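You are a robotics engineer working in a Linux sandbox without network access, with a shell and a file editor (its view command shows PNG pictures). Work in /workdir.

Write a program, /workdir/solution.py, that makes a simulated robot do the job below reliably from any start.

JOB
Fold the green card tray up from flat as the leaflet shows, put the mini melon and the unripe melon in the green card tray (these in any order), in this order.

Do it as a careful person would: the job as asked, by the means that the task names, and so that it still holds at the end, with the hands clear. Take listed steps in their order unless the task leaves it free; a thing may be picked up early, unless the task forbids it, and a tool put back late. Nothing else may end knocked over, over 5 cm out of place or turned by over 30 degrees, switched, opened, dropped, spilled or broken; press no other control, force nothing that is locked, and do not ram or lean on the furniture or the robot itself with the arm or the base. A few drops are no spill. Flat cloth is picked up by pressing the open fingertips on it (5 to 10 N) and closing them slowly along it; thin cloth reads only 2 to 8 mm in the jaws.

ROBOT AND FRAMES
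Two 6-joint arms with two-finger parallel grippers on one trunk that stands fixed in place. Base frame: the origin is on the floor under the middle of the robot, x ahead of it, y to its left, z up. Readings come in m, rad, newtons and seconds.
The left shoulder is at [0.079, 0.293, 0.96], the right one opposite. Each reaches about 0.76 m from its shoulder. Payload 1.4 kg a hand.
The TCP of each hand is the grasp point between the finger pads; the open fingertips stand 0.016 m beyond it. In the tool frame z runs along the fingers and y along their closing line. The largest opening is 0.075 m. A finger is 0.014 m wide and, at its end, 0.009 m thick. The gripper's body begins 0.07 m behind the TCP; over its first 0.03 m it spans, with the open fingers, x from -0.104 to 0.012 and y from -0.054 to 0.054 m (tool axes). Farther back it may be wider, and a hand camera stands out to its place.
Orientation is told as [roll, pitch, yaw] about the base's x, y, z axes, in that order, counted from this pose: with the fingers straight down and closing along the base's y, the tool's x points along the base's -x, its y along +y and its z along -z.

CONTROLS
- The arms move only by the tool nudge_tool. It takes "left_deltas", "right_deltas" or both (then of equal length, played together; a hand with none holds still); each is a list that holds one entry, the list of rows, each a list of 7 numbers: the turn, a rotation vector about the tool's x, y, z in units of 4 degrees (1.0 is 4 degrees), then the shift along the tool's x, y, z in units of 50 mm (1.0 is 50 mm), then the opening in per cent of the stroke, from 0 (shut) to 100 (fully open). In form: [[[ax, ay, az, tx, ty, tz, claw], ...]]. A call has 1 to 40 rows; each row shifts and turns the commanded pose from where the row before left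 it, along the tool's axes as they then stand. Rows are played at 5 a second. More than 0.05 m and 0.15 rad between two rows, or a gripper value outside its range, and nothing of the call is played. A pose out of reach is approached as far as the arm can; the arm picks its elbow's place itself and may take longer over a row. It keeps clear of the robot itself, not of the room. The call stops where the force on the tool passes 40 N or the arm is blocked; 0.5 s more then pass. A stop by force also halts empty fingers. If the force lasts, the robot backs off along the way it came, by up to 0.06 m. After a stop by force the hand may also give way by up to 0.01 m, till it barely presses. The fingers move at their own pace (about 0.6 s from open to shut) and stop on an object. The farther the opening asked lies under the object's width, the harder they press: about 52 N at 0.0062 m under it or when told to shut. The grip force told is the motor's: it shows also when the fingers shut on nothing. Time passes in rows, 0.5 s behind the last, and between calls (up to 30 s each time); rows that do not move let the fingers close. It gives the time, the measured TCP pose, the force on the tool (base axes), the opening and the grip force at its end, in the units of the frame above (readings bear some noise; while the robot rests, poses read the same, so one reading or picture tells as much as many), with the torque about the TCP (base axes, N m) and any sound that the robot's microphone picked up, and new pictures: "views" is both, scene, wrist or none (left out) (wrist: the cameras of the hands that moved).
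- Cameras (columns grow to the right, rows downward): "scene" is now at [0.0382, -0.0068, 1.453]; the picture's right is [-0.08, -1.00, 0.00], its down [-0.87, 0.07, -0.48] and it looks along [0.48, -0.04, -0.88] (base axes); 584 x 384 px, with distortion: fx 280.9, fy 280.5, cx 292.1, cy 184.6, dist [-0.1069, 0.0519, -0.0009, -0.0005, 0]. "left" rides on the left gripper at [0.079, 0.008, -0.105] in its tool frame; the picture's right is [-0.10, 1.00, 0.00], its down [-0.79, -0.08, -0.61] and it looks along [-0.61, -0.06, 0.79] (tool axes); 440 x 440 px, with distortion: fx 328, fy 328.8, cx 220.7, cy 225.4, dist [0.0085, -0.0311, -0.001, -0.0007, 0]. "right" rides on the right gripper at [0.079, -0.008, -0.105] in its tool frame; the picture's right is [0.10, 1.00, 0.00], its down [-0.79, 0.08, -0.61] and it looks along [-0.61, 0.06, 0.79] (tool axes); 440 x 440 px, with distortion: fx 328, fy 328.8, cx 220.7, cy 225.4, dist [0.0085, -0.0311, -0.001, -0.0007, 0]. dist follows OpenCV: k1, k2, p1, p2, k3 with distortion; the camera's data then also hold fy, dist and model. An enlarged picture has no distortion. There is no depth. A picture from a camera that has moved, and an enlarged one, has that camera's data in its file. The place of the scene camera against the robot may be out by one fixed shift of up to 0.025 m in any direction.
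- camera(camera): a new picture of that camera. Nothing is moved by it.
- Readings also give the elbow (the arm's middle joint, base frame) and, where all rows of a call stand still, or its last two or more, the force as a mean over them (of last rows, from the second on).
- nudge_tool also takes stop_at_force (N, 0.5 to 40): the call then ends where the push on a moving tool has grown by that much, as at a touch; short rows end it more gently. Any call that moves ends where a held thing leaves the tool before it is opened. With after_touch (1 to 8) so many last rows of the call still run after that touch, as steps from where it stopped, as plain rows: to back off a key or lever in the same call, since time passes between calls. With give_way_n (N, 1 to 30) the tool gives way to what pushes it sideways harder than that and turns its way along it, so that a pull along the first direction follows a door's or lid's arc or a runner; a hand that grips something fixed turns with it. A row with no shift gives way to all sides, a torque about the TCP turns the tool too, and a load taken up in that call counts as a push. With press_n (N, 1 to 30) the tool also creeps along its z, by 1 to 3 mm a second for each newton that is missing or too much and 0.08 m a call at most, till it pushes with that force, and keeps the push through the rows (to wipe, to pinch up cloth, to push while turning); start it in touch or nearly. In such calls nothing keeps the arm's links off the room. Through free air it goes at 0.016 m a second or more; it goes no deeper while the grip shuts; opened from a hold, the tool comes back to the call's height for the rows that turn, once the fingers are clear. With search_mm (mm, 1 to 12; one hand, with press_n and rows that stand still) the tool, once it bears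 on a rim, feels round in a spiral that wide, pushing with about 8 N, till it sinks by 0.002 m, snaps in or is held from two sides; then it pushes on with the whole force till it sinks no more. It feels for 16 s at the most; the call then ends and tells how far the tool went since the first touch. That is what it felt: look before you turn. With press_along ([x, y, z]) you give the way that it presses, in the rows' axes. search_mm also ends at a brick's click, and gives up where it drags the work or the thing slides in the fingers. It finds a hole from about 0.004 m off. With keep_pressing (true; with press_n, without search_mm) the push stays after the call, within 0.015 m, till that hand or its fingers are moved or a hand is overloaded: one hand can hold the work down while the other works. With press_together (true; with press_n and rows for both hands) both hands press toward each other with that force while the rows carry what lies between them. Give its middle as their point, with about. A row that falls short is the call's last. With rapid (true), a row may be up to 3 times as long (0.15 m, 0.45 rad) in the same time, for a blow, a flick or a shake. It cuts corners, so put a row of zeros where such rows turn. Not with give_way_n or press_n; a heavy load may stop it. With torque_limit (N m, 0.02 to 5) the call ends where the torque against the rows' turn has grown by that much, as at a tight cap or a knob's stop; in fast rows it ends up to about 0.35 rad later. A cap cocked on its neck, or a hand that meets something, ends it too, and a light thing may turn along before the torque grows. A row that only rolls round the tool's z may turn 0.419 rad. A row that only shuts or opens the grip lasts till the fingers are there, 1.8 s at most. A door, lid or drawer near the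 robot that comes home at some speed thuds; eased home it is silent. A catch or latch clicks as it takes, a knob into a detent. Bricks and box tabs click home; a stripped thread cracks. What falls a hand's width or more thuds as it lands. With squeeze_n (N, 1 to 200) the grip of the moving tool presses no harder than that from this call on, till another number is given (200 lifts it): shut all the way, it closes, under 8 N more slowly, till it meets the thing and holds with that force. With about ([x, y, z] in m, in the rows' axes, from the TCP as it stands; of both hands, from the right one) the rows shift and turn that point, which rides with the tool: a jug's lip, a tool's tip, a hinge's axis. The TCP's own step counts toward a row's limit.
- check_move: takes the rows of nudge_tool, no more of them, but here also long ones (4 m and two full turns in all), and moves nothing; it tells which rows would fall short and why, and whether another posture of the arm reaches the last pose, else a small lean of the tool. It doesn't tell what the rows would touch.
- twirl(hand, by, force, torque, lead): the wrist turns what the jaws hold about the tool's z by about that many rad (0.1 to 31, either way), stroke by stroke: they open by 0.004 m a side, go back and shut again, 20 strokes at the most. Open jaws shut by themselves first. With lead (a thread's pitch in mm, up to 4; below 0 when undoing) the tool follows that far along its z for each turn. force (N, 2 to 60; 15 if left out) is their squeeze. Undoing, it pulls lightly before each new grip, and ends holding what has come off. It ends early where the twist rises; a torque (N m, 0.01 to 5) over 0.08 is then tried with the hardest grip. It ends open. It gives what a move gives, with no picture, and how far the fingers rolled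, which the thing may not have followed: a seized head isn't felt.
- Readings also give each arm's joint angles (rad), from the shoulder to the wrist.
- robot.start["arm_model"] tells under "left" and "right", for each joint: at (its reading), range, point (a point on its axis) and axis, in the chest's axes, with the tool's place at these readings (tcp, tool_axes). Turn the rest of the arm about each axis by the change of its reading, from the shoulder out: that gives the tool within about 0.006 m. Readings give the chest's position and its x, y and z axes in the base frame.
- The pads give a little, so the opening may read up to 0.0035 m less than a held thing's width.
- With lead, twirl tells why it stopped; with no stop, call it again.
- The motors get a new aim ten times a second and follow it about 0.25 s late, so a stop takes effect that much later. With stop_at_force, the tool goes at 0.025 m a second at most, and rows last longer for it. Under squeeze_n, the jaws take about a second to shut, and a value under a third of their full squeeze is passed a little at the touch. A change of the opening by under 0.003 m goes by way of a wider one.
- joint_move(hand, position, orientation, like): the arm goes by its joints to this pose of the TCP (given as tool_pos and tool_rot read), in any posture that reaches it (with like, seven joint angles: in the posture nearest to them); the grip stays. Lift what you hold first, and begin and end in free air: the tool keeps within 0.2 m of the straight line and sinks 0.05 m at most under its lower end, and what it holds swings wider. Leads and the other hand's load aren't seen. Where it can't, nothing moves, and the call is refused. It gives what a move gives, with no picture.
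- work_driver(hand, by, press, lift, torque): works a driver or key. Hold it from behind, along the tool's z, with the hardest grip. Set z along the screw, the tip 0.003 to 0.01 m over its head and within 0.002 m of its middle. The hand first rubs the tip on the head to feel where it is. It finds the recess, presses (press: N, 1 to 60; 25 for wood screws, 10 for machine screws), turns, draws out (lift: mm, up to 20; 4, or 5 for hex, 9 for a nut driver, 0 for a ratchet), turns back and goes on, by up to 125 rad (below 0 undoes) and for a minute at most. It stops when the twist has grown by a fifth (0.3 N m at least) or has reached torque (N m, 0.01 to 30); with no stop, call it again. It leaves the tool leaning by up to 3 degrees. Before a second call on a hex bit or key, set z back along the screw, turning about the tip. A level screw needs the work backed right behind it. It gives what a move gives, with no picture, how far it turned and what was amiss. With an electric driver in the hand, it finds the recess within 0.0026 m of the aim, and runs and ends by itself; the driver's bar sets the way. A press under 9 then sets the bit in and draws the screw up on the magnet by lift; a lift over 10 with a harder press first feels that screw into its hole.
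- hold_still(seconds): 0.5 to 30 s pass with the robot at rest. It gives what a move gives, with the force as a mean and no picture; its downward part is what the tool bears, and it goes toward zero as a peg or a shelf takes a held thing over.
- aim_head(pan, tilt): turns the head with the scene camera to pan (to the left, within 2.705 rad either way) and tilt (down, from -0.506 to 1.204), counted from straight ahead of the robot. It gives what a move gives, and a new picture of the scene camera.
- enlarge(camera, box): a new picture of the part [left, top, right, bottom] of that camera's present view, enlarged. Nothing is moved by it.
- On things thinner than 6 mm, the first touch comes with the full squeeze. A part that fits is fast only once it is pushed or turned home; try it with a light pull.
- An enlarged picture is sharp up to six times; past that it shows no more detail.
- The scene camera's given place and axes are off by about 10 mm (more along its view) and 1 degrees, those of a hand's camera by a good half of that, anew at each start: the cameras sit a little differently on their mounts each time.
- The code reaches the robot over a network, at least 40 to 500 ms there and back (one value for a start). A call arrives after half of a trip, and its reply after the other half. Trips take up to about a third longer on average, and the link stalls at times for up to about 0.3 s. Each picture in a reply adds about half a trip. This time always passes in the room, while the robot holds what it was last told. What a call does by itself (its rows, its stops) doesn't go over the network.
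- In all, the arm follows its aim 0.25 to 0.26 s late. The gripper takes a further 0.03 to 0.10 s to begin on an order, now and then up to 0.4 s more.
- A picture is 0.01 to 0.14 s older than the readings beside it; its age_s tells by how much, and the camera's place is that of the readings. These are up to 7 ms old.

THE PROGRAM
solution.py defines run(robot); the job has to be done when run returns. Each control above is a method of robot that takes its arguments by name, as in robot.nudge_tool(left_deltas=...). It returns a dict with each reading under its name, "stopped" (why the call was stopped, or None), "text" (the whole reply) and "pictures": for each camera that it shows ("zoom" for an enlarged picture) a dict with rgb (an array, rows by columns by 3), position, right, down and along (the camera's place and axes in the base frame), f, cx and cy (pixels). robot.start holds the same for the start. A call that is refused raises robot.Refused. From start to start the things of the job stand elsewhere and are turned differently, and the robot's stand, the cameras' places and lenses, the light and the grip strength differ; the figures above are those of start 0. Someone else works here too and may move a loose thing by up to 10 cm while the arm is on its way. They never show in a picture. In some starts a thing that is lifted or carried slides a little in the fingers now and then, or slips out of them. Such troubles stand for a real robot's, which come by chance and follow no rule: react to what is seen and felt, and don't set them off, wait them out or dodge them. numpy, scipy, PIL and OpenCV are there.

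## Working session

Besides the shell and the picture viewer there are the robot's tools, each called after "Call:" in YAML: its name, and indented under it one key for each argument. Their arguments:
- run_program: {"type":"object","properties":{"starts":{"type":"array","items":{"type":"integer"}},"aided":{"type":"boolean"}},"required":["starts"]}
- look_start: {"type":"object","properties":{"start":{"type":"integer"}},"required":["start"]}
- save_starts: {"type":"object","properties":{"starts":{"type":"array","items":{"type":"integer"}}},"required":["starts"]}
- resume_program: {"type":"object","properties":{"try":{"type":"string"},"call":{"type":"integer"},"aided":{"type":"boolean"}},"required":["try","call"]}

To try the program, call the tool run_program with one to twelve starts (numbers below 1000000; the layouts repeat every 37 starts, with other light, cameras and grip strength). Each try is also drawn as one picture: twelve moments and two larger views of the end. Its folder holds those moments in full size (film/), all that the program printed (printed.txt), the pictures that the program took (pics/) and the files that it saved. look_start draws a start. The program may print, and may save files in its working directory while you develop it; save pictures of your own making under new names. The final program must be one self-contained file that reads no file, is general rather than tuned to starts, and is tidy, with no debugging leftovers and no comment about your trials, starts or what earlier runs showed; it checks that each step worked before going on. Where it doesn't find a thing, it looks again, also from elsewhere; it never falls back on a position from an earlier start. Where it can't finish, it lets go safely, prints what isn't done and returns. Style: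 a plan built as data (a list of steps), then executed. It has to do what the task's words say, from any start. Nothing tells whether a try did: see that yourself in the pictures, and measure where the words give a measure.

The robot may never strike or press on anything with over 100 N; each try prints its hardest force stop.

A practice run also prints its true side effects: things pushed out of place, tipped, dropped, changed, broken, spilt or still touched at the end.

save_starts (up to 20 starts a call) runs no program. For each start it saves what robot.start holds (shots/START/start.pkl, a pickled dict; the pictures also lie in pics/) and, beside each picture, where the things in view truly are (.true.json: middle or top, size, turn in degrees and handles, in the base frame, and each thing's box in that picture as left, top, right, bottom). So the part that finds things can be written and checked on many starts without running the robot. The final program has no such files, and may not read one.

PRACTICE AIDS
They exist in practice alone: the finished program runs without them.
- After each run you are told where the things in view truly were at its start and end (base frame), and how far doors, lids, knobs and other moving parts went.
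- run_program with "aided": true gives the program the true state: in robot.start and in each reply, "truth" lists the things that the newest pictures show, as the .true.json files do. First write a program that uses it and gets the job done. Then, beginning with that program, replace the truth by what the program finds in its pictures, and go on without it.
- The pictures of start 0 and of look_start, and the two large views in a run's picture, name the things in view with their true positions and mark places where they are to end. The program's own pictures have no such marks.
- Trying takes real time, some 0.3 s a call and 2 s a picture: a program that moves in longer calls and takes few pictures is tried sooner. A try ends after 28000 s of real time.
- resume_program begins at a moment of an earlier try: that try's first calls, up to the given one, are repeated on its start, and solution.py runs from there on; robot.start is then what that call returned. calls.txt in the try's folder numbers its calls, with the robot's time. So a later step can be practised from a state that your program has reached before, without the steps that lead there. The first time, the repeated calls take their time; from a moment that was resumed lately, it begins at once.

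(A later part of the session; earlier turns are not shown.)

Call:
run_program:
  starts: [0,1,2,4,8,11,16,29]
  aided: true

```text
start 0: the program ran to its end; ended at 977 s after 476 calls; force stops 1, the hardest at 42 N; side effects: none; picture: runs/050_start0/film.png
truly, at the start (base frame, m): green card tray middle [0.282, 0.058, 0.741], turned -44.0 degrees; mini melon middle [0.764, -0.124, 0.772], turned 106.0 degrees; green card tray inside top [0.285, 0.061, 0.743], turned -44.0 degrees; unripe melon middle [0.668, -0.149, 0.772], turned -74.0 degrees; green card tray back wall middle [0.352, 0.131, 0.741], turned to 0.0 degrees (shut 90.0, open 0.0); green card tray right front ear middle [0.322, -0.118, 0.741], turned to 0.0 degrees (shut 90.0, open 0.0); green card tray left back ear middle [0.242, 0.235, 0.741], turned to 0.0 degrees (shut 90.0, open 0.0); green card tray right inner wall middle [0.443, -0.097, 0.741], turned to 0.0 degrees (shut 90.0, open 0.0); green card tray right wall top middle [0.419, -0.073, 0.741], turned to 0.0 degrees (shut 90.0, open 0.0); green card tray right outer wall middle [0.394, -0.049, 0.741], turned to 0.0 degrees (shut 90.0, open 0.0); green card tray right back ear middle [0.46, 0.025, 0.741], turned to 0.0 degrees (shut 90.0, open 0.0); green card tray left outer wall middle [0.171, 0.166, 0.741], turned to 0.0 degrees (shut 90.0, open 0.0); green card tray front wall middle [0.212, -0.014, 0.741], turned to 0.0 degrees (shut 90.0, open 0.0); leaflet middle [0.587, 0.349, 0.873], turned -35.0 degrees; melon rest middle [0.716, -0.137, 0.744], turned 106.0 degrees
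truly, at the end (base frame, m): green card tray middle [0.38, -0.022, 0.741], turned -69.0 degrees; mini melon middle [0.764, -0.124, 0.772], turned 106.0 degrees; green card tray inside top [0.384, -0.021, 0.743], turned -69.0 degrees; unripe melon middle [0.668, -0.149, 0.772], turned -74.0 degrees; green card tray right inner wall middle [0.431, -0.154, 0.818], turned to 71.6 degrees (shut 90.0, open 0.0); green card tray right wall top middle [0.439, -0.175, 0.794], turned to 15.3 degrees (shut 90.0, open 0.0); green card tray right front ear middle [0.388, -0.148, 0.772], turned to 89.9 degrees (shut 90.0, open 0.0); green card tray right outer wall middle [0.432, -0.156, 0.767], turned to 52.1 degrees (shut 90.0, open 0.0); green card tray right back ear middle [0.466, -0.12, 0.778], turned to 86.4 degrees (shut 90.0, open 0.0); leaflet middle [0.587, 0.349, 0.873], turned -35.0 degrees; green card tray front wall middle [0.316, -0.047, 0.773], turned to 90.2 degrees (shut 90.0, open 0.0); green card tray left inner wall middle [0.3, 0.187, 0.742], turned to 0.1 degrees (shut 90.0, open 0.0); green card tray left wall top middle [0.312, 0.155, 0.742], turned to 0.2 degrees (shut 90.0, open 0.0); green card tray back wall middle [0.451, 0.005, 0.772], turned to 77.6 degrees (shut 90.0, open 0.0); green card tray left back ear middle [0.381, 0.102, 0.778], turned to 98.7 degrees (shut 90.0, open 0.0)
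truly, parts that move: green card tray back wall turns from 90 (shut) to 0 (open) degrees: 0 at the start, 0 to 131.1 on the way, 77.6 at the end; green card tray right front ear turns from 90 (shut) to 0 (open) degrees: 0 at the start, -38.8 to 162.6 on the way, 89.9 at the end; green card tray left back ear turns from 90 (shut) to 0 (open) degrees: 0 at the start, 0 to 166.3 on the way, 98.7 at the end; green card tray right inner wall turns from 90 (shut) to 0 (open) degrees: 0 at the start, -0.6 to 124.3 on the way, 71.6 at the end; green card tray right wall top turns from 90 (shut) to 0 (open) degrees: 0 at the start, -7.9 to 60.8 on the way, 15.3 at the end; green card tray right outer wall turns from 90 (shut) to 0 (open) degrees: 0 at the start, 0 to 91.2 on the way, 52.1 at the end; green card tray right back ear turns from 90 (shut) to 0 (open) degrees: 0 at the start, 0 to 146.1 on the way, 86.4 at the end; green card tray left outer wall turns from 90 (shut) to 0 (open) degrees: 0 at the start, 0 to 0.5 on the way, 0.1 at the end

start 1: the program ran to its end; ended at 926 s after 505 calls; force stops 1, the hardest at 41 N; side effects: none; picture: runs/050_start1/film.png
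truly, at the start (base frame, m): green card tray middle [0.43, 0.161, 0.741], turned -91.0 degrees; mini melon middle [0.648, -0.127, 0.772], turned 127.0 degrees; green card tray inside top [0.434, 0.161, 0.743], turned -91.0 degrees; unripe melon middle [0.568, -0.185, 0.772], turned -53.0 degrees; green card tray front wall middle [0.329, 0.163, 0.741], turned to 0.0 degrees (shut 90.0, open 0.0); green card tray right front ear middle [0.328, 0.012, 0.741], turned to 0.0 degrees (shut 90.0, open 0.0); green card tray right inner wall middle [0.426, -0.063, 0.741], turned to 0.0 degrees (shut 90.0, open 0.0); green card tray right wall top middle [0.426, -0.028, 0.741], turned to 0.0 degrees (shut 90.0, open 0.0); green card tray right outer wall middle [0.427, 0.007, 0.741], turned to 0.0 degrees (shut 90.0, open 0.0); green card tray left front ear middle [0.334, 0.314, 0.741], turned to 0.0 degrees (shut 90.0, open 0.0); green card tray back wall middle [0.531, 0.16, 0.741], turned to 0.0 degrees (shut 90.0, open 0.0); green card tray left outer wall middle [0.433, 0.316, 0.741], turned to 0.0 degrees (shut 90.0, open 0.0); green card tray right back ear middle [0.526, 0.009, 0.741], turned to 0.0 degrees (shut 90.0, open 0.0); green card tray left wall top middle [0.434, 0.351, 0.741], turned to 0.0 degrees (shut 90.0, open 0.0); green card tray left back ear middle [0.532, 0.311, 0.741], turned to 0.0 degrees (shut 90.0, open 0.0); green card tray left inner wall middle [0.434, 0.386, 0.741], turned to 0.0 degrees (shut 90.0, open 0.0)
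truly, at the end (base frame, m): green card tray middle [0.357, 0.059, 0.741], turned -92.0 degrees; mini melon middle [0.648, -0.127, 0.772], turned 127.0 degrees; green card tray inside top [0.361, 0.059, 0.743], turned -92.0 degrees; unripe melon middle [0.568, -0.185, 0.772], turned -53.0 degrees; green card tray right inner wall middle [0.353, -0.087, 0.821], turned to 69.9 degrees (shut 90.0, open 0.0); green card tray right wall top middle [0.352, -0.105, 0.794], turned to 6.3 degrees (shut 90.0, open 0.0); green card tray left inner wall middle [0.363, 0.283, 0.742], turned to 0.0 degrees (shut 90.0, open 0.0); green card tray right outer wall middle [0.353, -0.084, 0.767], turned to 52.2 degrees (shut 90.0, open 0.0); green card tray left wall top middle [0.362, 0.249, 0.742], turned to 0.0 degrees (shut 90.0, open 0.0); green card tray right back ear middle [0.4, -0.06, 0.778], turned to 94.6 degrees (shut 90.0, open 0.0); green card tray right front ear middle [0.316, -0.057, 0.771], turned to 95.7 degrees (shut 90.0, open 0.0); green card tray left front ear middle [0.323, 0.182, 0.771], turned to 87.0 degrees (shut 90.0, open 0.0); green card tray left back ear middle [0.406, 0.181, 0.778], turned to 84.6 degrees (shut 90.0, open 0.0); green card tray left outer wall middle [0.361, 0.214, 0.742], turned to 0.1 degrees (shut 90.0, open 0.0)
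truly, parts that move: green card tray front wall turns from 90 (shut) to 0 (open) degrees: 0 at the start, 0 to 154.8 on the way, 91.7 at the end; green card tray right front ear turns from 90 (shut) to 0 (open) degrees: 0 at the start, -58.1 to 160.8 on the way, 95.7 at the end; green card tray right inner wall turns from 90 (shut) to 0 (open) degrees: 0 at the start, -1.1 to 120.7 on the way, 69.9 at the end; green card tray right wall top turns from 90 (shut) to 0 (open) degrees: 0 at the start, -13.7 to 59.5 on the way, 6.3 at the end; green card tray right outer wall turns from 90 (shut) to 0 (open) degrees: 0 at the start, 0 to 91.7 on the way, 52.2 at the end; green card tray left front ear turns from 90 (shut) to 0 (open) degrees: 0 at the start, -58.1 to 156 on the way, 87 at the end; green card tray back wall turns from 90 (shut) to 0 (open) degrees: 0 at the start, 0 to 128 on the way, 75.9 at the end; green card tray left outer wall turns from 90 (shut) to 0 (open) degrees: 0 at the start, 0 to 1 on the way, 0.1 at the end

start 2: the program ran to its end; ended at 1019 s after 501 calls; force stops 0; side effects: none; picture: runs/050_start2/film.png
truly, at the start (base frame, m): green card tray middle [0.429, 0.118, 0.741], turned 124.0 degrees; mini melon middle [0.675, -0.208, 0.772], turned 81.0 degrees; green card tray inside top [0.425, 0.115, 0.743], turned 124.0 degrees; unripe melon middle [0.578, -0.191, 0.772], turned -99.0 degrees; green card tray right inner wall middle [0.303, 0.303, 0.741], turned to 0.0 degrees (shut 90.0, open 0.0); green card tray right wall top middle [0.322, 0.275, 0.741], turned to 0.0 degrees (shut 90.0, open 0.0); green card tray right outer wall middle [0.342, 0.246, 0.741], turned to 0.0 degrees (shut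 90.0, open 0.0); green card tray right front ear middle [0.426, 0.298, 0.741], turned to 0.0 degrees (shut 90.0, open 0.0); leaflet middle [0.556, 0.432, 0.873], turned -39.0 degrees; green card tray right back ear middle [0.262, 0.187, 0.741], turned to 0.0 degrees (shut 90.0, open 0.0); green card tray front wall middle [0.512, 0.174, 0.741], turned to 0.0 degrees (shut 90.0, open 0.0)
truly, at the end (base frame, m): green card tray middle [0.386, 0.125, 0.741], turned 82.0 degrees; mini melon middle [0.389, 0.194, 0.77], turned -127.0 degrees; green card tray inside top [0.382, 0.125, 0.743], turned 82.0 degrees; unripe melon middle [0.379, 0.076, 0.77], turned -99.0 degrees; green card tray right wall top middle [0.402, 0.244, 0.805], turned to 80.4 degrees (shut 90.0, open 0.0); green card tray right back ear middle [0.364, 0.249, 0.773], turned to 89.6 degrees (shut 90.0, open 0.0); leaflet middle [0.557, 0.433, 0.873], turned -39.0 degrees; green card tray right outer wall middle [0.403, 0.247, 0.773], turned to 89.6 degrees (shut 90.0, open 0.0); green card tray right inner wall middle [0.402, 0.24, 0.775], turned to 98.8 degrees (shut 90.0, open 0.0); green card tray left wall top middle [0.371, 0.006, 0.805], turned to 80.8 degrees (shut 90.0, open 0.0); green card tray back wall middle [0.317, 0.134, 0.773], turned to 87.9 degrees (shut 90.0, open 0.0); green card tray left outer wall middle [0.37, 0.002, 0.773], turned to 89.6 degrees (shut 90.0, open 0.0); green card tray left inner wall middle [0.371, 0.009, 0.775], turned to 98.4 degrees (shut 90.0, open 0.0); green card tray front wall middle [0.454, 0.116, 0.773], turned to 91.1 degrees (shut 90.0, open 0.0)
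truly, parts that move: green card tray right inner wall turns from 90 (shut) to 0 (open) degrees: 0 at the start, -1.1 to 110 on the way, 98.8 at the end; green card tray right wall top turns from 90 (shut) to 0 (open) degrees: 0 at the start, -1.5 to 98.1 on the way, 80.4 at the end; green card tray right outer wall turns from 90 (shut) to 0 (open) degrees: 0 at the start, -2 to 90 on the way, 89.6 at the end; green card tray right front ear turns from 90 (shut) to 0 (open) degrees: 0 at the start, -60.7 to 158.8 on the way, 89.6 at the end; green card tray right back ear turns from 90 (shut) to 0 (open) degrees: 0 at the start, -28.9 to 156 on the way, 89.6 at the end; green card tray front wall turns from 90 (shut) to 0 (open) degrees: 0 at the start, 0 to 155.6 on the way, 91.1 at the end; green card tray left back ear turns from 90 (shut) to 0 (open) degrees: 0 at the start, -24.8 to 163.4 on the way, 89.6 at the end; green card tray back wall turns from 90 (shut) to 0 (open) degrees: 0 at the start, 0 to 147.3 on the way, 87.9 at the end

start 4: the program ran to its end; ended at 810 s after 451 calls; force stops 4, the hardest at 46 N; side effects: none; picture: runs/050_start4/film.png
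truly, at the start (base frame, m): green card tray middle [0.295, 0.093, 0.741], turned -48.0 degrees; mini melon middle [0.735, -0.118, 0.772], turned 9.0 degrees; green card tray inside top [0.298, 0.096, 0.743], turned -48.0 degrees; unripe melon middle [0.72, -0.02, 0.772], turned -171.0 degrees; green card tray right front ear middle [0.324, -0.085, 0.741], turned to 0.0 degrees (shut 90.0, open 0.0); green card tray right wall top middle [0.424, -0.047, 0.741], turned to 0.0 degrees (shut 90.0, open 0.0); green card tray right outer wall middle [0.4, -0.021, 0.741], turned to 0.0 degrees (shut 90.0, open 0.0); green card tray right inner wall middle [0.447, -0.072, 0.741], turned to 0.0 degrees (shut 90.0, open 0.0); green card tray front wall middle [0.221, 0.025, 0.741], turned to 0.0 degrees (shut 90.0, open 0.0); green card tray back wall middle [0.37, 0.161, 0.741], turned to 0.0 degrees (shut 90.0, open 0.0); green card tray left outer wall middle [0.191, 0.208, 0.741], turned to 0.0 degrees (shut 90.0, open 0.0); green card tray left back ear middle [0.267, 0.272, 0.741], turned to 0.0 degrees (shut 90.0, open 0.0); green card tray left wall top middle [0.167, 0.233, 0.741], turned to 0.0 degrees (shut 90.0, open 0.0); green card tray right back ear middle [0.471, 0.049, 0.741], turned to 0.0 degrees (shut 90.0, open 0.0); green card tray left inner wall middle [0.144, 0.259, 0.741], turned to 0.0 degrees (shut 90.0, open 0.0); leaflet middle [0.632, 0.322, 0.873], turned -44.0 degrees
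truly, at the end (base frame, m): green card tray middle [0.375, 0.071, 0.741], turned -87.0 degrees; mini melon middle [0.735, -0.118, 0.772], turned 9.0 degrees; green card tray inside top [0.379, 0.071, 0.743], turned -87.0 degrees; unripe melon middle [0.72, -0.02, 0.772], turned -171.0 degrees; green card tray right inner wall middle [0.382, -0.088, 0.827], turned to 43.2 degrees (shut 90.0, open 0.0); green card tray left inner wall middle [0.365, 0.295, 0.742], turned to -0.1 degrees (shut 90.0, open 0.0); green card tray left wall top middle [0.367, 0.26, 0.742], turned to -0.1 degrees (shut 90.0, open 0.0); green card tray left front ear middle [0.331, 0.188, 0.773], turned to 91.4 degrees (shut 90.0, open 0.0); green card tray right outer wall middle [0.382, -0.072, 0.766], turned to 51.7 degrees (shut 90.0, open 0.0); green card tray left back ear middle [0.422, 0.192, 0.782], turned to 91.1 degrees (shut 90.0, open 0.0); green card tray right front ear middle [0.342, -0.048, 0.773], turned to 95.4 degrees (shut 90.0, open 0.0); green card tray left outer wall middle [0.368, 0.226, 0.742], turned to 0.2 degrees (shut 90.0, open 0.0); green card tray right back ear middle [0.433, -0.044, 0.782], turned to 94.5 degrees (shut 90.0, open 0.0); leaflet middle [0.632, 0.322, 0.873], turned -44.0 degrees
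truly, parts that move: green card tray right front ear turns from 90 (shut) to 0 (open) degrees: 0 at the start, -36.2 to 160.5 on the way, 95.4 at the end; green card tray right wall top turns from 90 (shut) to 0 (open) degrees: 0 at the start, -1.3 to 15.5 on the way, 7.4 at the end; green card tray right outer wall turns from 90 (shut) to 0 (open) degrees: 0 at the start, 0 to 91.3 on the way, 51.7 at the end; green card tray right inner wall turns from 90 (shut) to 0 (open) degrees: 0 at the start, -1 to 83.6 on the way, 43.2 at the end; green card tray front wall turns from 90 (shut) to 0 (open) degrees: 0 at the start, 0 to 150.2 on the way, 88.5 at the end; green card tray back wall turns from 90 (shut) to 0 (open) degrees: 0 at the start, 0 to 113 on the way, 66.5 at the end; green card tray left outer wall turns from 90 (shut) to 0 (open) degrees: 0 at the start, 0 to 0.8 on the way, 0.2 at the end; green card tray left back ear turns from 90 (shut) to 0 (open) degrees: 0 at the start, 0 to 154 on the way, 91.1 at the end

start 8: the program ran to its end; ended at 1006 s after 485 calls; force stops 0; side effects: none; picture: runs/050_start8/film.png
truly, at the start (base frame, m): green card tray middle [0.504, 0.197, 0.741], turned -97.0 degrees; mini melon middle [0.491, -0.254, 0.772], turned -174.0 degrees; green card tray inside top [0.508, 0.197, 0.743], turned -97.0 degrees; unripe melon middle [0.499, -0.353, 0.772], turned 6.0 degrees; green card tray left front ear middle [0.425, 0.36, 0.741], turned to 0.0 degrees (shut 90.0, open 0.0); green card tray right inner wall middle [0.475, -0.025, 0.741], turned to 0.0 degrees (shut 90.0, open 0.0); green card tray right front ear middle [0.386, 0.06, 0.741], turned to 0.0 degrees (shut 90.0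, open 0.0); green card tray right wall top middle [0.48, 0.009, 0.741], turned to 0.0 degrees (shut 90.0, open 0.0); green card tray left inner wall middle [0.533, 0.42, 0.741], turned to 0.0 degrees (shut 90.0, open 0.0); green card tray left wall top middle [0.528, 0.386, 0.741], turned to 0.0 degrees (shut 90.0, open 0.0); green card tray right outer wall middle [0.484, 0.044, 0.741], turned to 0.0 degrees (shut 90.0, open 0.0); melon rest middle [0.495, -0.304, 0.744], turned -174.0 degrees; green card tray left outer wall middle [0.524, 0.351, 0.741], turned to 0.0 degrees (shut 90.0, open 0.0); green card tray front wall middle [0.404, 0.21, 0.741], turned to 0.0 degrees (shut 90.0, open 0.0); green card tray right back ear middle [0.583, 0.035, 0.741], turned to 0.0 degrees (shut 90.0, open 0.0); green card tray left back ear middle [0.622, 0.335, 0.741], turned to 0.0 degrees (shut 90.0, open 0.0)
truly, at the end (base frame, m): green card tray middle [0.429, 0.062, 0.741], turned -89.0 degrees; mini melon middle [0.496, -0.253, 0.772], turned -169.0 degrees; green card tray inside top [0.433, 0.062, 0.743], turned -89.0 degrees; unripe melon middle [0.499, -0.353, 0.772], turned 6.0 degrees; green card tray right wall top middle [0.432, -0.1, 0.794], turned to 53.0 degrees (shut 90.0, open 0.0); green card tray right inner wall middle [0.431, -0.069, 0.804], turned to 63.7 degrees (shut 90.0, open 0.0); melon rest middle [0.495, -0.304, 0.744], turned -174.0 degrees; green card tray left inner wall middle [0.426, 0.286, 0.742], turned to 0.4 degrees (shut 90.0, open 0.0); green card tray right outer wall middle [0.431, -0.081, 0.766], turned to 51.8 degrees (shut 90.0, open 0.0); green card tray right front ear middle [0.393, -0.059, 0.772], turned to 89.7 degrees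 (shut 90.0, open 0.0); green card tray left wall top middle [0.426, 0.251, 0.742], turned to 0.4 degrees (shut 90.0, open 0.0); green card tray left front ear middle [0.389, 0.179, 0.772], turned to 93.0 degrees (shut 90.0, open 0.0); green card tray left outer wall middle [0.427, 0.217, 0.741], turned to -0.0 degrees (shut 90.0, open 0.0); green card tray left back ear middle [0.465, 0.179, 0.771], turned to 94.8 degrees (shut 90.0, open 0.0)
truly, parts that move: green card tray left front ear turns from 90 (shut) to 0 (open) degrees: 0 at the start, -41.6 to 158.9 on the way, 93 at the end; green card tray right inner wall turns from 90 (shut) to 0 (open) degrees: 0 at the start, -0.5 to 111.3 on the way, 63.7 at the end; green card tray right front ear turns from 90 (shut) to 0 (open) degrees: 0 at the start, -36.9 to 172 on the way, 89.7 at the end; green card tray right wall top turns from 90 (shut) to 0 (open) degrees: 0 at the start, -0.9 to 98.2 on the way, 53 at the end; green card tray left inner wall turns from 90 (shut) to 0 (open) degrees: 0 at the start, 0 to 0.7 on the way, 0.4 at the end; green card tray left wall top turns from 90 (shut) to 0 (open) degrees: 0 at the start, -0.1 to 1.2 on the way, 0.4 at the end; green card tray right outer wall turns from 90 (shut) to 0 (open) degrees: 0 at the start, 0 to 90.3 on the way, 51.8 at the end; green card tray left outer wall turns from 90 (shut) to 0 (open) degrees: 0 at the start, -0.2 to 0.3 on the way, -0 at the end

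start 11: the program ran to its end; ended at 1106 s after 680 calls; force stops 0; side effects: none; picture: runs/050_start11/film.png
truly, at the start (base frame, m): green card tray middle [0.393, 0.092, 0.741], turned -30.0 degrees; mini melon middle [0.802, -0.215, 0.772], turned 111.0 degrees; green card tray inside top [0.395, 0.095, 0.743], turned -30.0 degrees; unripe melon middle [0.709, -0.25, 0.772], turned -69.0 degrees; leaflet middle [0.55, 0.432, 0.873], turned -43.0 degrees; green card tray left back ear middle [0.312, 0.253, 0.741], turned to 0.0 degrees (shut 90.0, open 0.0); green card tray left inner wall middle [0.199, 0.204, 0.741], turned to 0.0 degrees (shut 90.0, open 0.0); green card tray left wall top middle [0.228, 0.187, 0.741], turned to 0.0 degrees (shut 90.0, open 0.0); green card tray left outer wall middle [0.259, 0.169, 0.741], turned to 0.0 degrees (shut 90.0, open 0.0); green card tray back wall middle [0.443, 0.179, 0.741], turned to 0.0 degrees (shut 90.0, open 0.0)
truly, at the end (base frame, m): green card tray middle [0.379, 0.06, 0.741], turned -99.0 degrees; mini melon middle [1.128, -0.084, 0.767], turned 119.0 degrees; green card tray inside top [0.383, 0.059, 0.743], turned -99.0 degrees; unripe melon middle [0.378, 0.006, 0.77], turned -96.0 degrees; leaflet middle [0.55, 0.432, 0.873], turned -43.0 degrees; green card tray right wall top middle [0.361, -0.059, 0.805], turned to 82.4 degrees (shut 90.0, open 0.0); green card tray left wall top middle [0.398, 0.179, 0.805], turned to 80.1 degrees (shut 90.0, open 0.0); green card tray right outer wall middle [0.361, -0.062, 0.773], turned to 89.6 degrees (shut 90.0, open 0.0); green card tray right inner wall middle [0.362, -0.055, 0.774], turned to 96.9 degrees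 (shut 90.0, open 0.0); green card tray left front ear middle [0.36, 0.184, 0.772], turned to 89.6 degrees (shut 90.0, open 0.0); green card tray left outer wall middle [0.398, 0.182, 0.773], turned to 89.6 degrees (shut 90.0, open 0.0); green card tray left inner wall middle [0.397, 0.175, 0.775], turned to 99.1 degrees (shut 90.0, open 0.0)
truly, parts that move: green card tray left back ear turns from 90 (shut) to 0 (open) degrees: 0 at the start, -71.8 to 162.1 on the way, 89.6 at the end; green card tray left inner wall turns from 90 (shut) to 0 (open) degrees: 0 at the start, -0.5 to 109.3 on the way, 99.1 at the end; green card tray left wall top turns from 90 (shut) to 0 (open) degrees: 0 at the start, 0 to 99.1 on the way, 80.1 at the end; green card tray left outer wall turns from 90 (shut) to 0 (open) degrees: 0 at the start, 0 to 90.5 on the way, 89.6 at the end; green card tray back wall turns from 90 (shut) to 0 (open) degrees: 0 at the start, 0 to 159 on the way, 91 at the end; green card tray right front ear turns from 90 (shut) to 0 (open) degrees: 0 at the start, -37.2 to 163.5 on the way, 89.6 at the end; green card tray front wall turns from 90 (shut) to 0 (open) degrees: 0 at the start, 0 to 150.3 on the way, 89.7 at the end; green card tray left front ear turns from 90 (shut) to 0 (open) degrees: 0 at the start, -42.1 to 159.8 on the way, 89.6 at the end

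start 16: the program ran to its end; ended at 1698 s after 812 calls; force stops 2, the hardest at 40 N; side effects: none; picture: runs/050_start16/film.png
truly, at the start (base frame, m): green card tray middle [0.316, 0.059, 0.742], turned -63.0 degrees; mini melon middle [0.622, -0.049, 0.773], turned 117.0 degrees; green card tray inside top [0.319, 0.061, 0.743], turned -63.0 degrees; unripe melon middle [0.533, -0.093, 0.773], turned -63.0 degrees; green card tray front wall middle [0.225, 0.014, 0.741], turned to 0.0 degrees (shut 90.0, open 0.0); green card tray left outer wall middle [0.246, 0.198, 0.742], turned to -0.0 degrees (shut 90.0, open 0.0); green card tray left front ear middle [0.159, 0.15, 0.741], turned to 0.0 degrees (shut 90.0, open 0.0); green card tray left wall top middle [0.231, 0.229, 0.742], turned to -0.0 degrees (shut 90.0, open 0.0); green card tray back wall middle [0.406, 0.104, 0.742], turned to -0.0 degrees (shut 90.0, open 0.0); green card tray left back ear middle [0.337, 0.239, 0.742], turned to 0.0 degrees (shut 90.0, open 0.0); green card tray left inner wall middle [0.215, 0.26, 0.742], turned to -0.0 degrees (shut 90.0, open 0.0); green card tray right outer wall middle [0.385, -0.079, 0.742], turned to -0.0 degrees (shut 90.0, open 0.0); green card tray right front ear middle [0.294, -0.12, 0.741], turned to -0.0 degrees (shut 90.0, open 0.0); green card tray right wall top middle [0.4, -0.111, 0.742], turned to -0.0 degrees (shut 90.0, open 0.0); green card tray right back ear middle [0.472, -0.031, 0.741], turned to -0.0 degrees (shut 90.0, open 0.0); green card tray right inner wall middle [0.416, -0.141, 0.742], turned to -0.0 degrees (shut 90.0, open 0.0)
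truly, at the end (base frame, m): green card tray middle [0.376, 0.1, 0.741], turned -101.0 degrees; mini melon middle [0.383, 0.171, 0.77], turned 81.0 degrees; green card tray inside top [0.38, 0.099, 0.743], turned -101.0 degrees; unripe melon middle [0.366, 0.04, 0.77], turned 76.0 degrees; leaflet middle [0.494, 0.485, 0.873], turned -40.0 degrees; green card tray left wall top middle [0.4, 0.218, 0.805], turned to 80.3 degrees (shut 90.0, open 0.0); green card tray left front ear middle [0.36, 0.226, 0.774], turned to 89.6 degrees (shut 90.0, open 0.0); green card tray left outer wall middle [0.401, 0.221, 0.773], turned to 89.6 degrees (shut 90.0, open 0.0); green card tray left inner wall middle [0.399, 0.214, 0.775], turned to 99.0 degrees (shut 90.0, open 0.0); green card tray left back ear middle [0.44, 0.21, 0.774], turned to 89.6 degrees (shut 90.0, open 0.0); green card tray right wall top middle [0.353, -0.018, 0.805], turned to 79.7 degrees (shut 90.0, open 0.0); green card tray right back ear middle [0.392, -0.026, 0.774], turned to 89.6 degrees (shut 90.0, open 0.0); green card tray right outer wall middle [0.352, -0.021, 0.773], turned to 89.6 degrees (shut 90.0, open 0.0); green card tray right inner wall middle [0.353, -0.014, 0.775], turned to 99.6 degrees (shut 90.0, open 0.0); green card tray right front ear middle [0.313, -0.01, 0.774], turned to 89.6 degrees (shut 90.0, open 0.0); green card tray front wall middle [0.306, 0.114, 0.773], turned to 84.8 degrees (shut 90.0, open 0.0)
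truly, parts that move: green card tray front wall turns from 90 (shut) to 0 (open) degrees: 0 at the start, 0 to 140.7 on the way, 84.8 at the end; green card tray left outer wall turns from 90 (shut) to 0 (open) degrees: -0 at the start, -0.8 to 91.1 on the way, 89.6 at the end; green card tray left front ear turns from 90 (shut) to 0 (open) degrees: 0 at the start, -12.1 to 159.6 on the way, 89.6 at the end; green card tray left wall top turns from 90 (shut) to 0 (open) degrees: -0 at the start, -1.3 to 88.6 on the way, 80.3 at the end; green card tray back wall turns from 90 (shut) to 0 (open) degrees: -0 at the start, -0 to 136 on the way, 85.3 at the end; green card tray left back ear turns from 90 (shut) to 0 (open) degrees: 0 at the start, -3 to 171.4 on the way, 89.6 at the end; green card tray left inner wall turns from 90 (shut) to 0 (open) degrees: -0 at the start, -0.9 to 110.7 on the way, 99 at the end; green card tray right outer wall turns from 90 (shut) to 0 (open) degrees: -0 at the start, -0.1 to 90 on the way, 89.6 at the end

start 29: the program ran to its end; ended at 1238 s after 532 calls; force stops 0; side effects: none; picture: runs/050_start29/film.png
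truly, at the start (base frame, m): green card tray middle [0.408, 0.117, 0.741], turned -32.0 degrees; mini melon middle [0.77, -0.179, 0.772], turned 65.0 degrees; green card tray inside top [0.41, 0.12, 0.743], turned -32.0 degrees; unripe melon middle [0.681, -0.135, 0.772], turned -115.0 degrees; green card tray left outer wall middle [0.276, 0.198, 0.741], turned to 0.0 degrees (shut 90.0, open 0.0); green card tray left wall top middle [0.246, 0.216, 0.741], turned to 0.0 degrees (shut 90.0, open 0.0); green card tray left front ear middle [0.227, 0.112, 0.741], turned to 0.0 degrees (shut 90.0, open 0.0); green card tray left inner wall middle [0.217, 0.234, 0.741], turned to 0.0 degrees (shut 90.0, open 0.0); green card tray left back ear middle [0.331, 0.281, 0.741], turned to 0.0 degrees (shut 90.0, open 0.0); green card tray right front ear middle [0.485, -0.047, 0.741], turned to 0.0 degrees (shut 90.0, open 0.0); green card tray front wall middle [0.355, 0.031, 0.741], turned to 0.0 degrees (shut 90.0, open 0.0); green card tray back wall middle [0.46, 0.203, 0.741], turned to 0.0 degrees (shut 90.0, open 0.0); green card tray right outer wall middle [0.54, 0.036, 0.741], turned to 0.0 degrees (shut 90.0, open 0.0); green card tray right wall top middle [0.57, 0.018, 0.741], turned to 0.0 degrees (shut 90.0, open 0.0); green card tray right inner wall middle [0.599, 0.0, 0.741], turned to 0.0 degrees (shut 90.0, open 0.0); green card tray right back ear middle [0.588, 0.123, 0.741], turned to 0.0 degrees (shut 90.0, open 0.0)
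truly, at the end (base frame, m): green card tray middle [0.382, 0.074, 0.741], turned -84.0 degrees; mini melon middle [0.396, 0.001, 0.77], turned 132.0 degrees; green card tray inside top [0.386, 0.074, 0.743], turned -84.0 degrees; unripe melon middle [0.379, 0.108, 0.77], turned -85.0 degrees; leaflet middle [0.545, 0.428, 0.873], turned -28.0 degrees; green card tray left wall top middle [0.37, 0.193, 0.805], turned to 79.4 degrees (shut 90.0, open 0.0); green card tray right wall top middle [0.394, -0.046, 0.805], turned to 80.8 degrees (shut 90.0, open 0.0); green card tray left outer wall middle [0.369, 0.197, 0.773], turned to 89.6 degrees (shut 90.0, open 0.0); green card tray left front ear middle [0.331, 0.189, 0.773], turned to 89.6 degrees (shut 90.0, open 0.0); green card tray left inner wall middle [0.37, 0.19, 0.775], turned to 99.8 degrees (shut 90.0, open 0.0); green card tray right outer wall middle [0.395, -0.049, 0.773], turned to 89.6 degrees (shut 90.0, open 0.0); green card tray right inner wall middle [0.394, -0.042, 0.775], turned to 98.5 degrees (shut 90.0, open 0.0)
truly, parts that move: green card tray left outer wall turns from 90 (shut) to 0 (open) degrees: 0 at the start, -0.2 to 90.4 on the way, 89.6 at the end; green card tray left wall top turns from 90 (shut) to 0 (open) degrees: 0 at the start, -0.8 to 99.2 on the way, 79.4 at the end; green card tray left front ear turns from 90 (shut) to 0 (open) degrees: 0 at the start, -32.7 to 153.4 on the way, 89.6 at the end; green card tray left inner wall turns from 90 (shut) to 0 (open) degrees: 0 at the start, -0.5 to 112.8 on the way, 99.8 at the end; green card tray left back ear turns from 90 (shut) to 0 (open) degrees: 0 at the start, -63.5 to 156.2 on the way, 89.6 at the end; green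 card tray right front ear turns from 90 (shut) to 0 (open) degrees: 0 at the start, -32.7 to 148.5 on the way, 89.6 at the end; green card tray front wall turns from 90 (shut) to 0 (open) degrees: 0 at the start, 0 to 148.1 on the way, 88.1 at the end; green card tray back wall turns from 90 (shut) to 0 (open) degrees: 0 at the start, 0 to 156.5 on the way, 90.1 at the end
```

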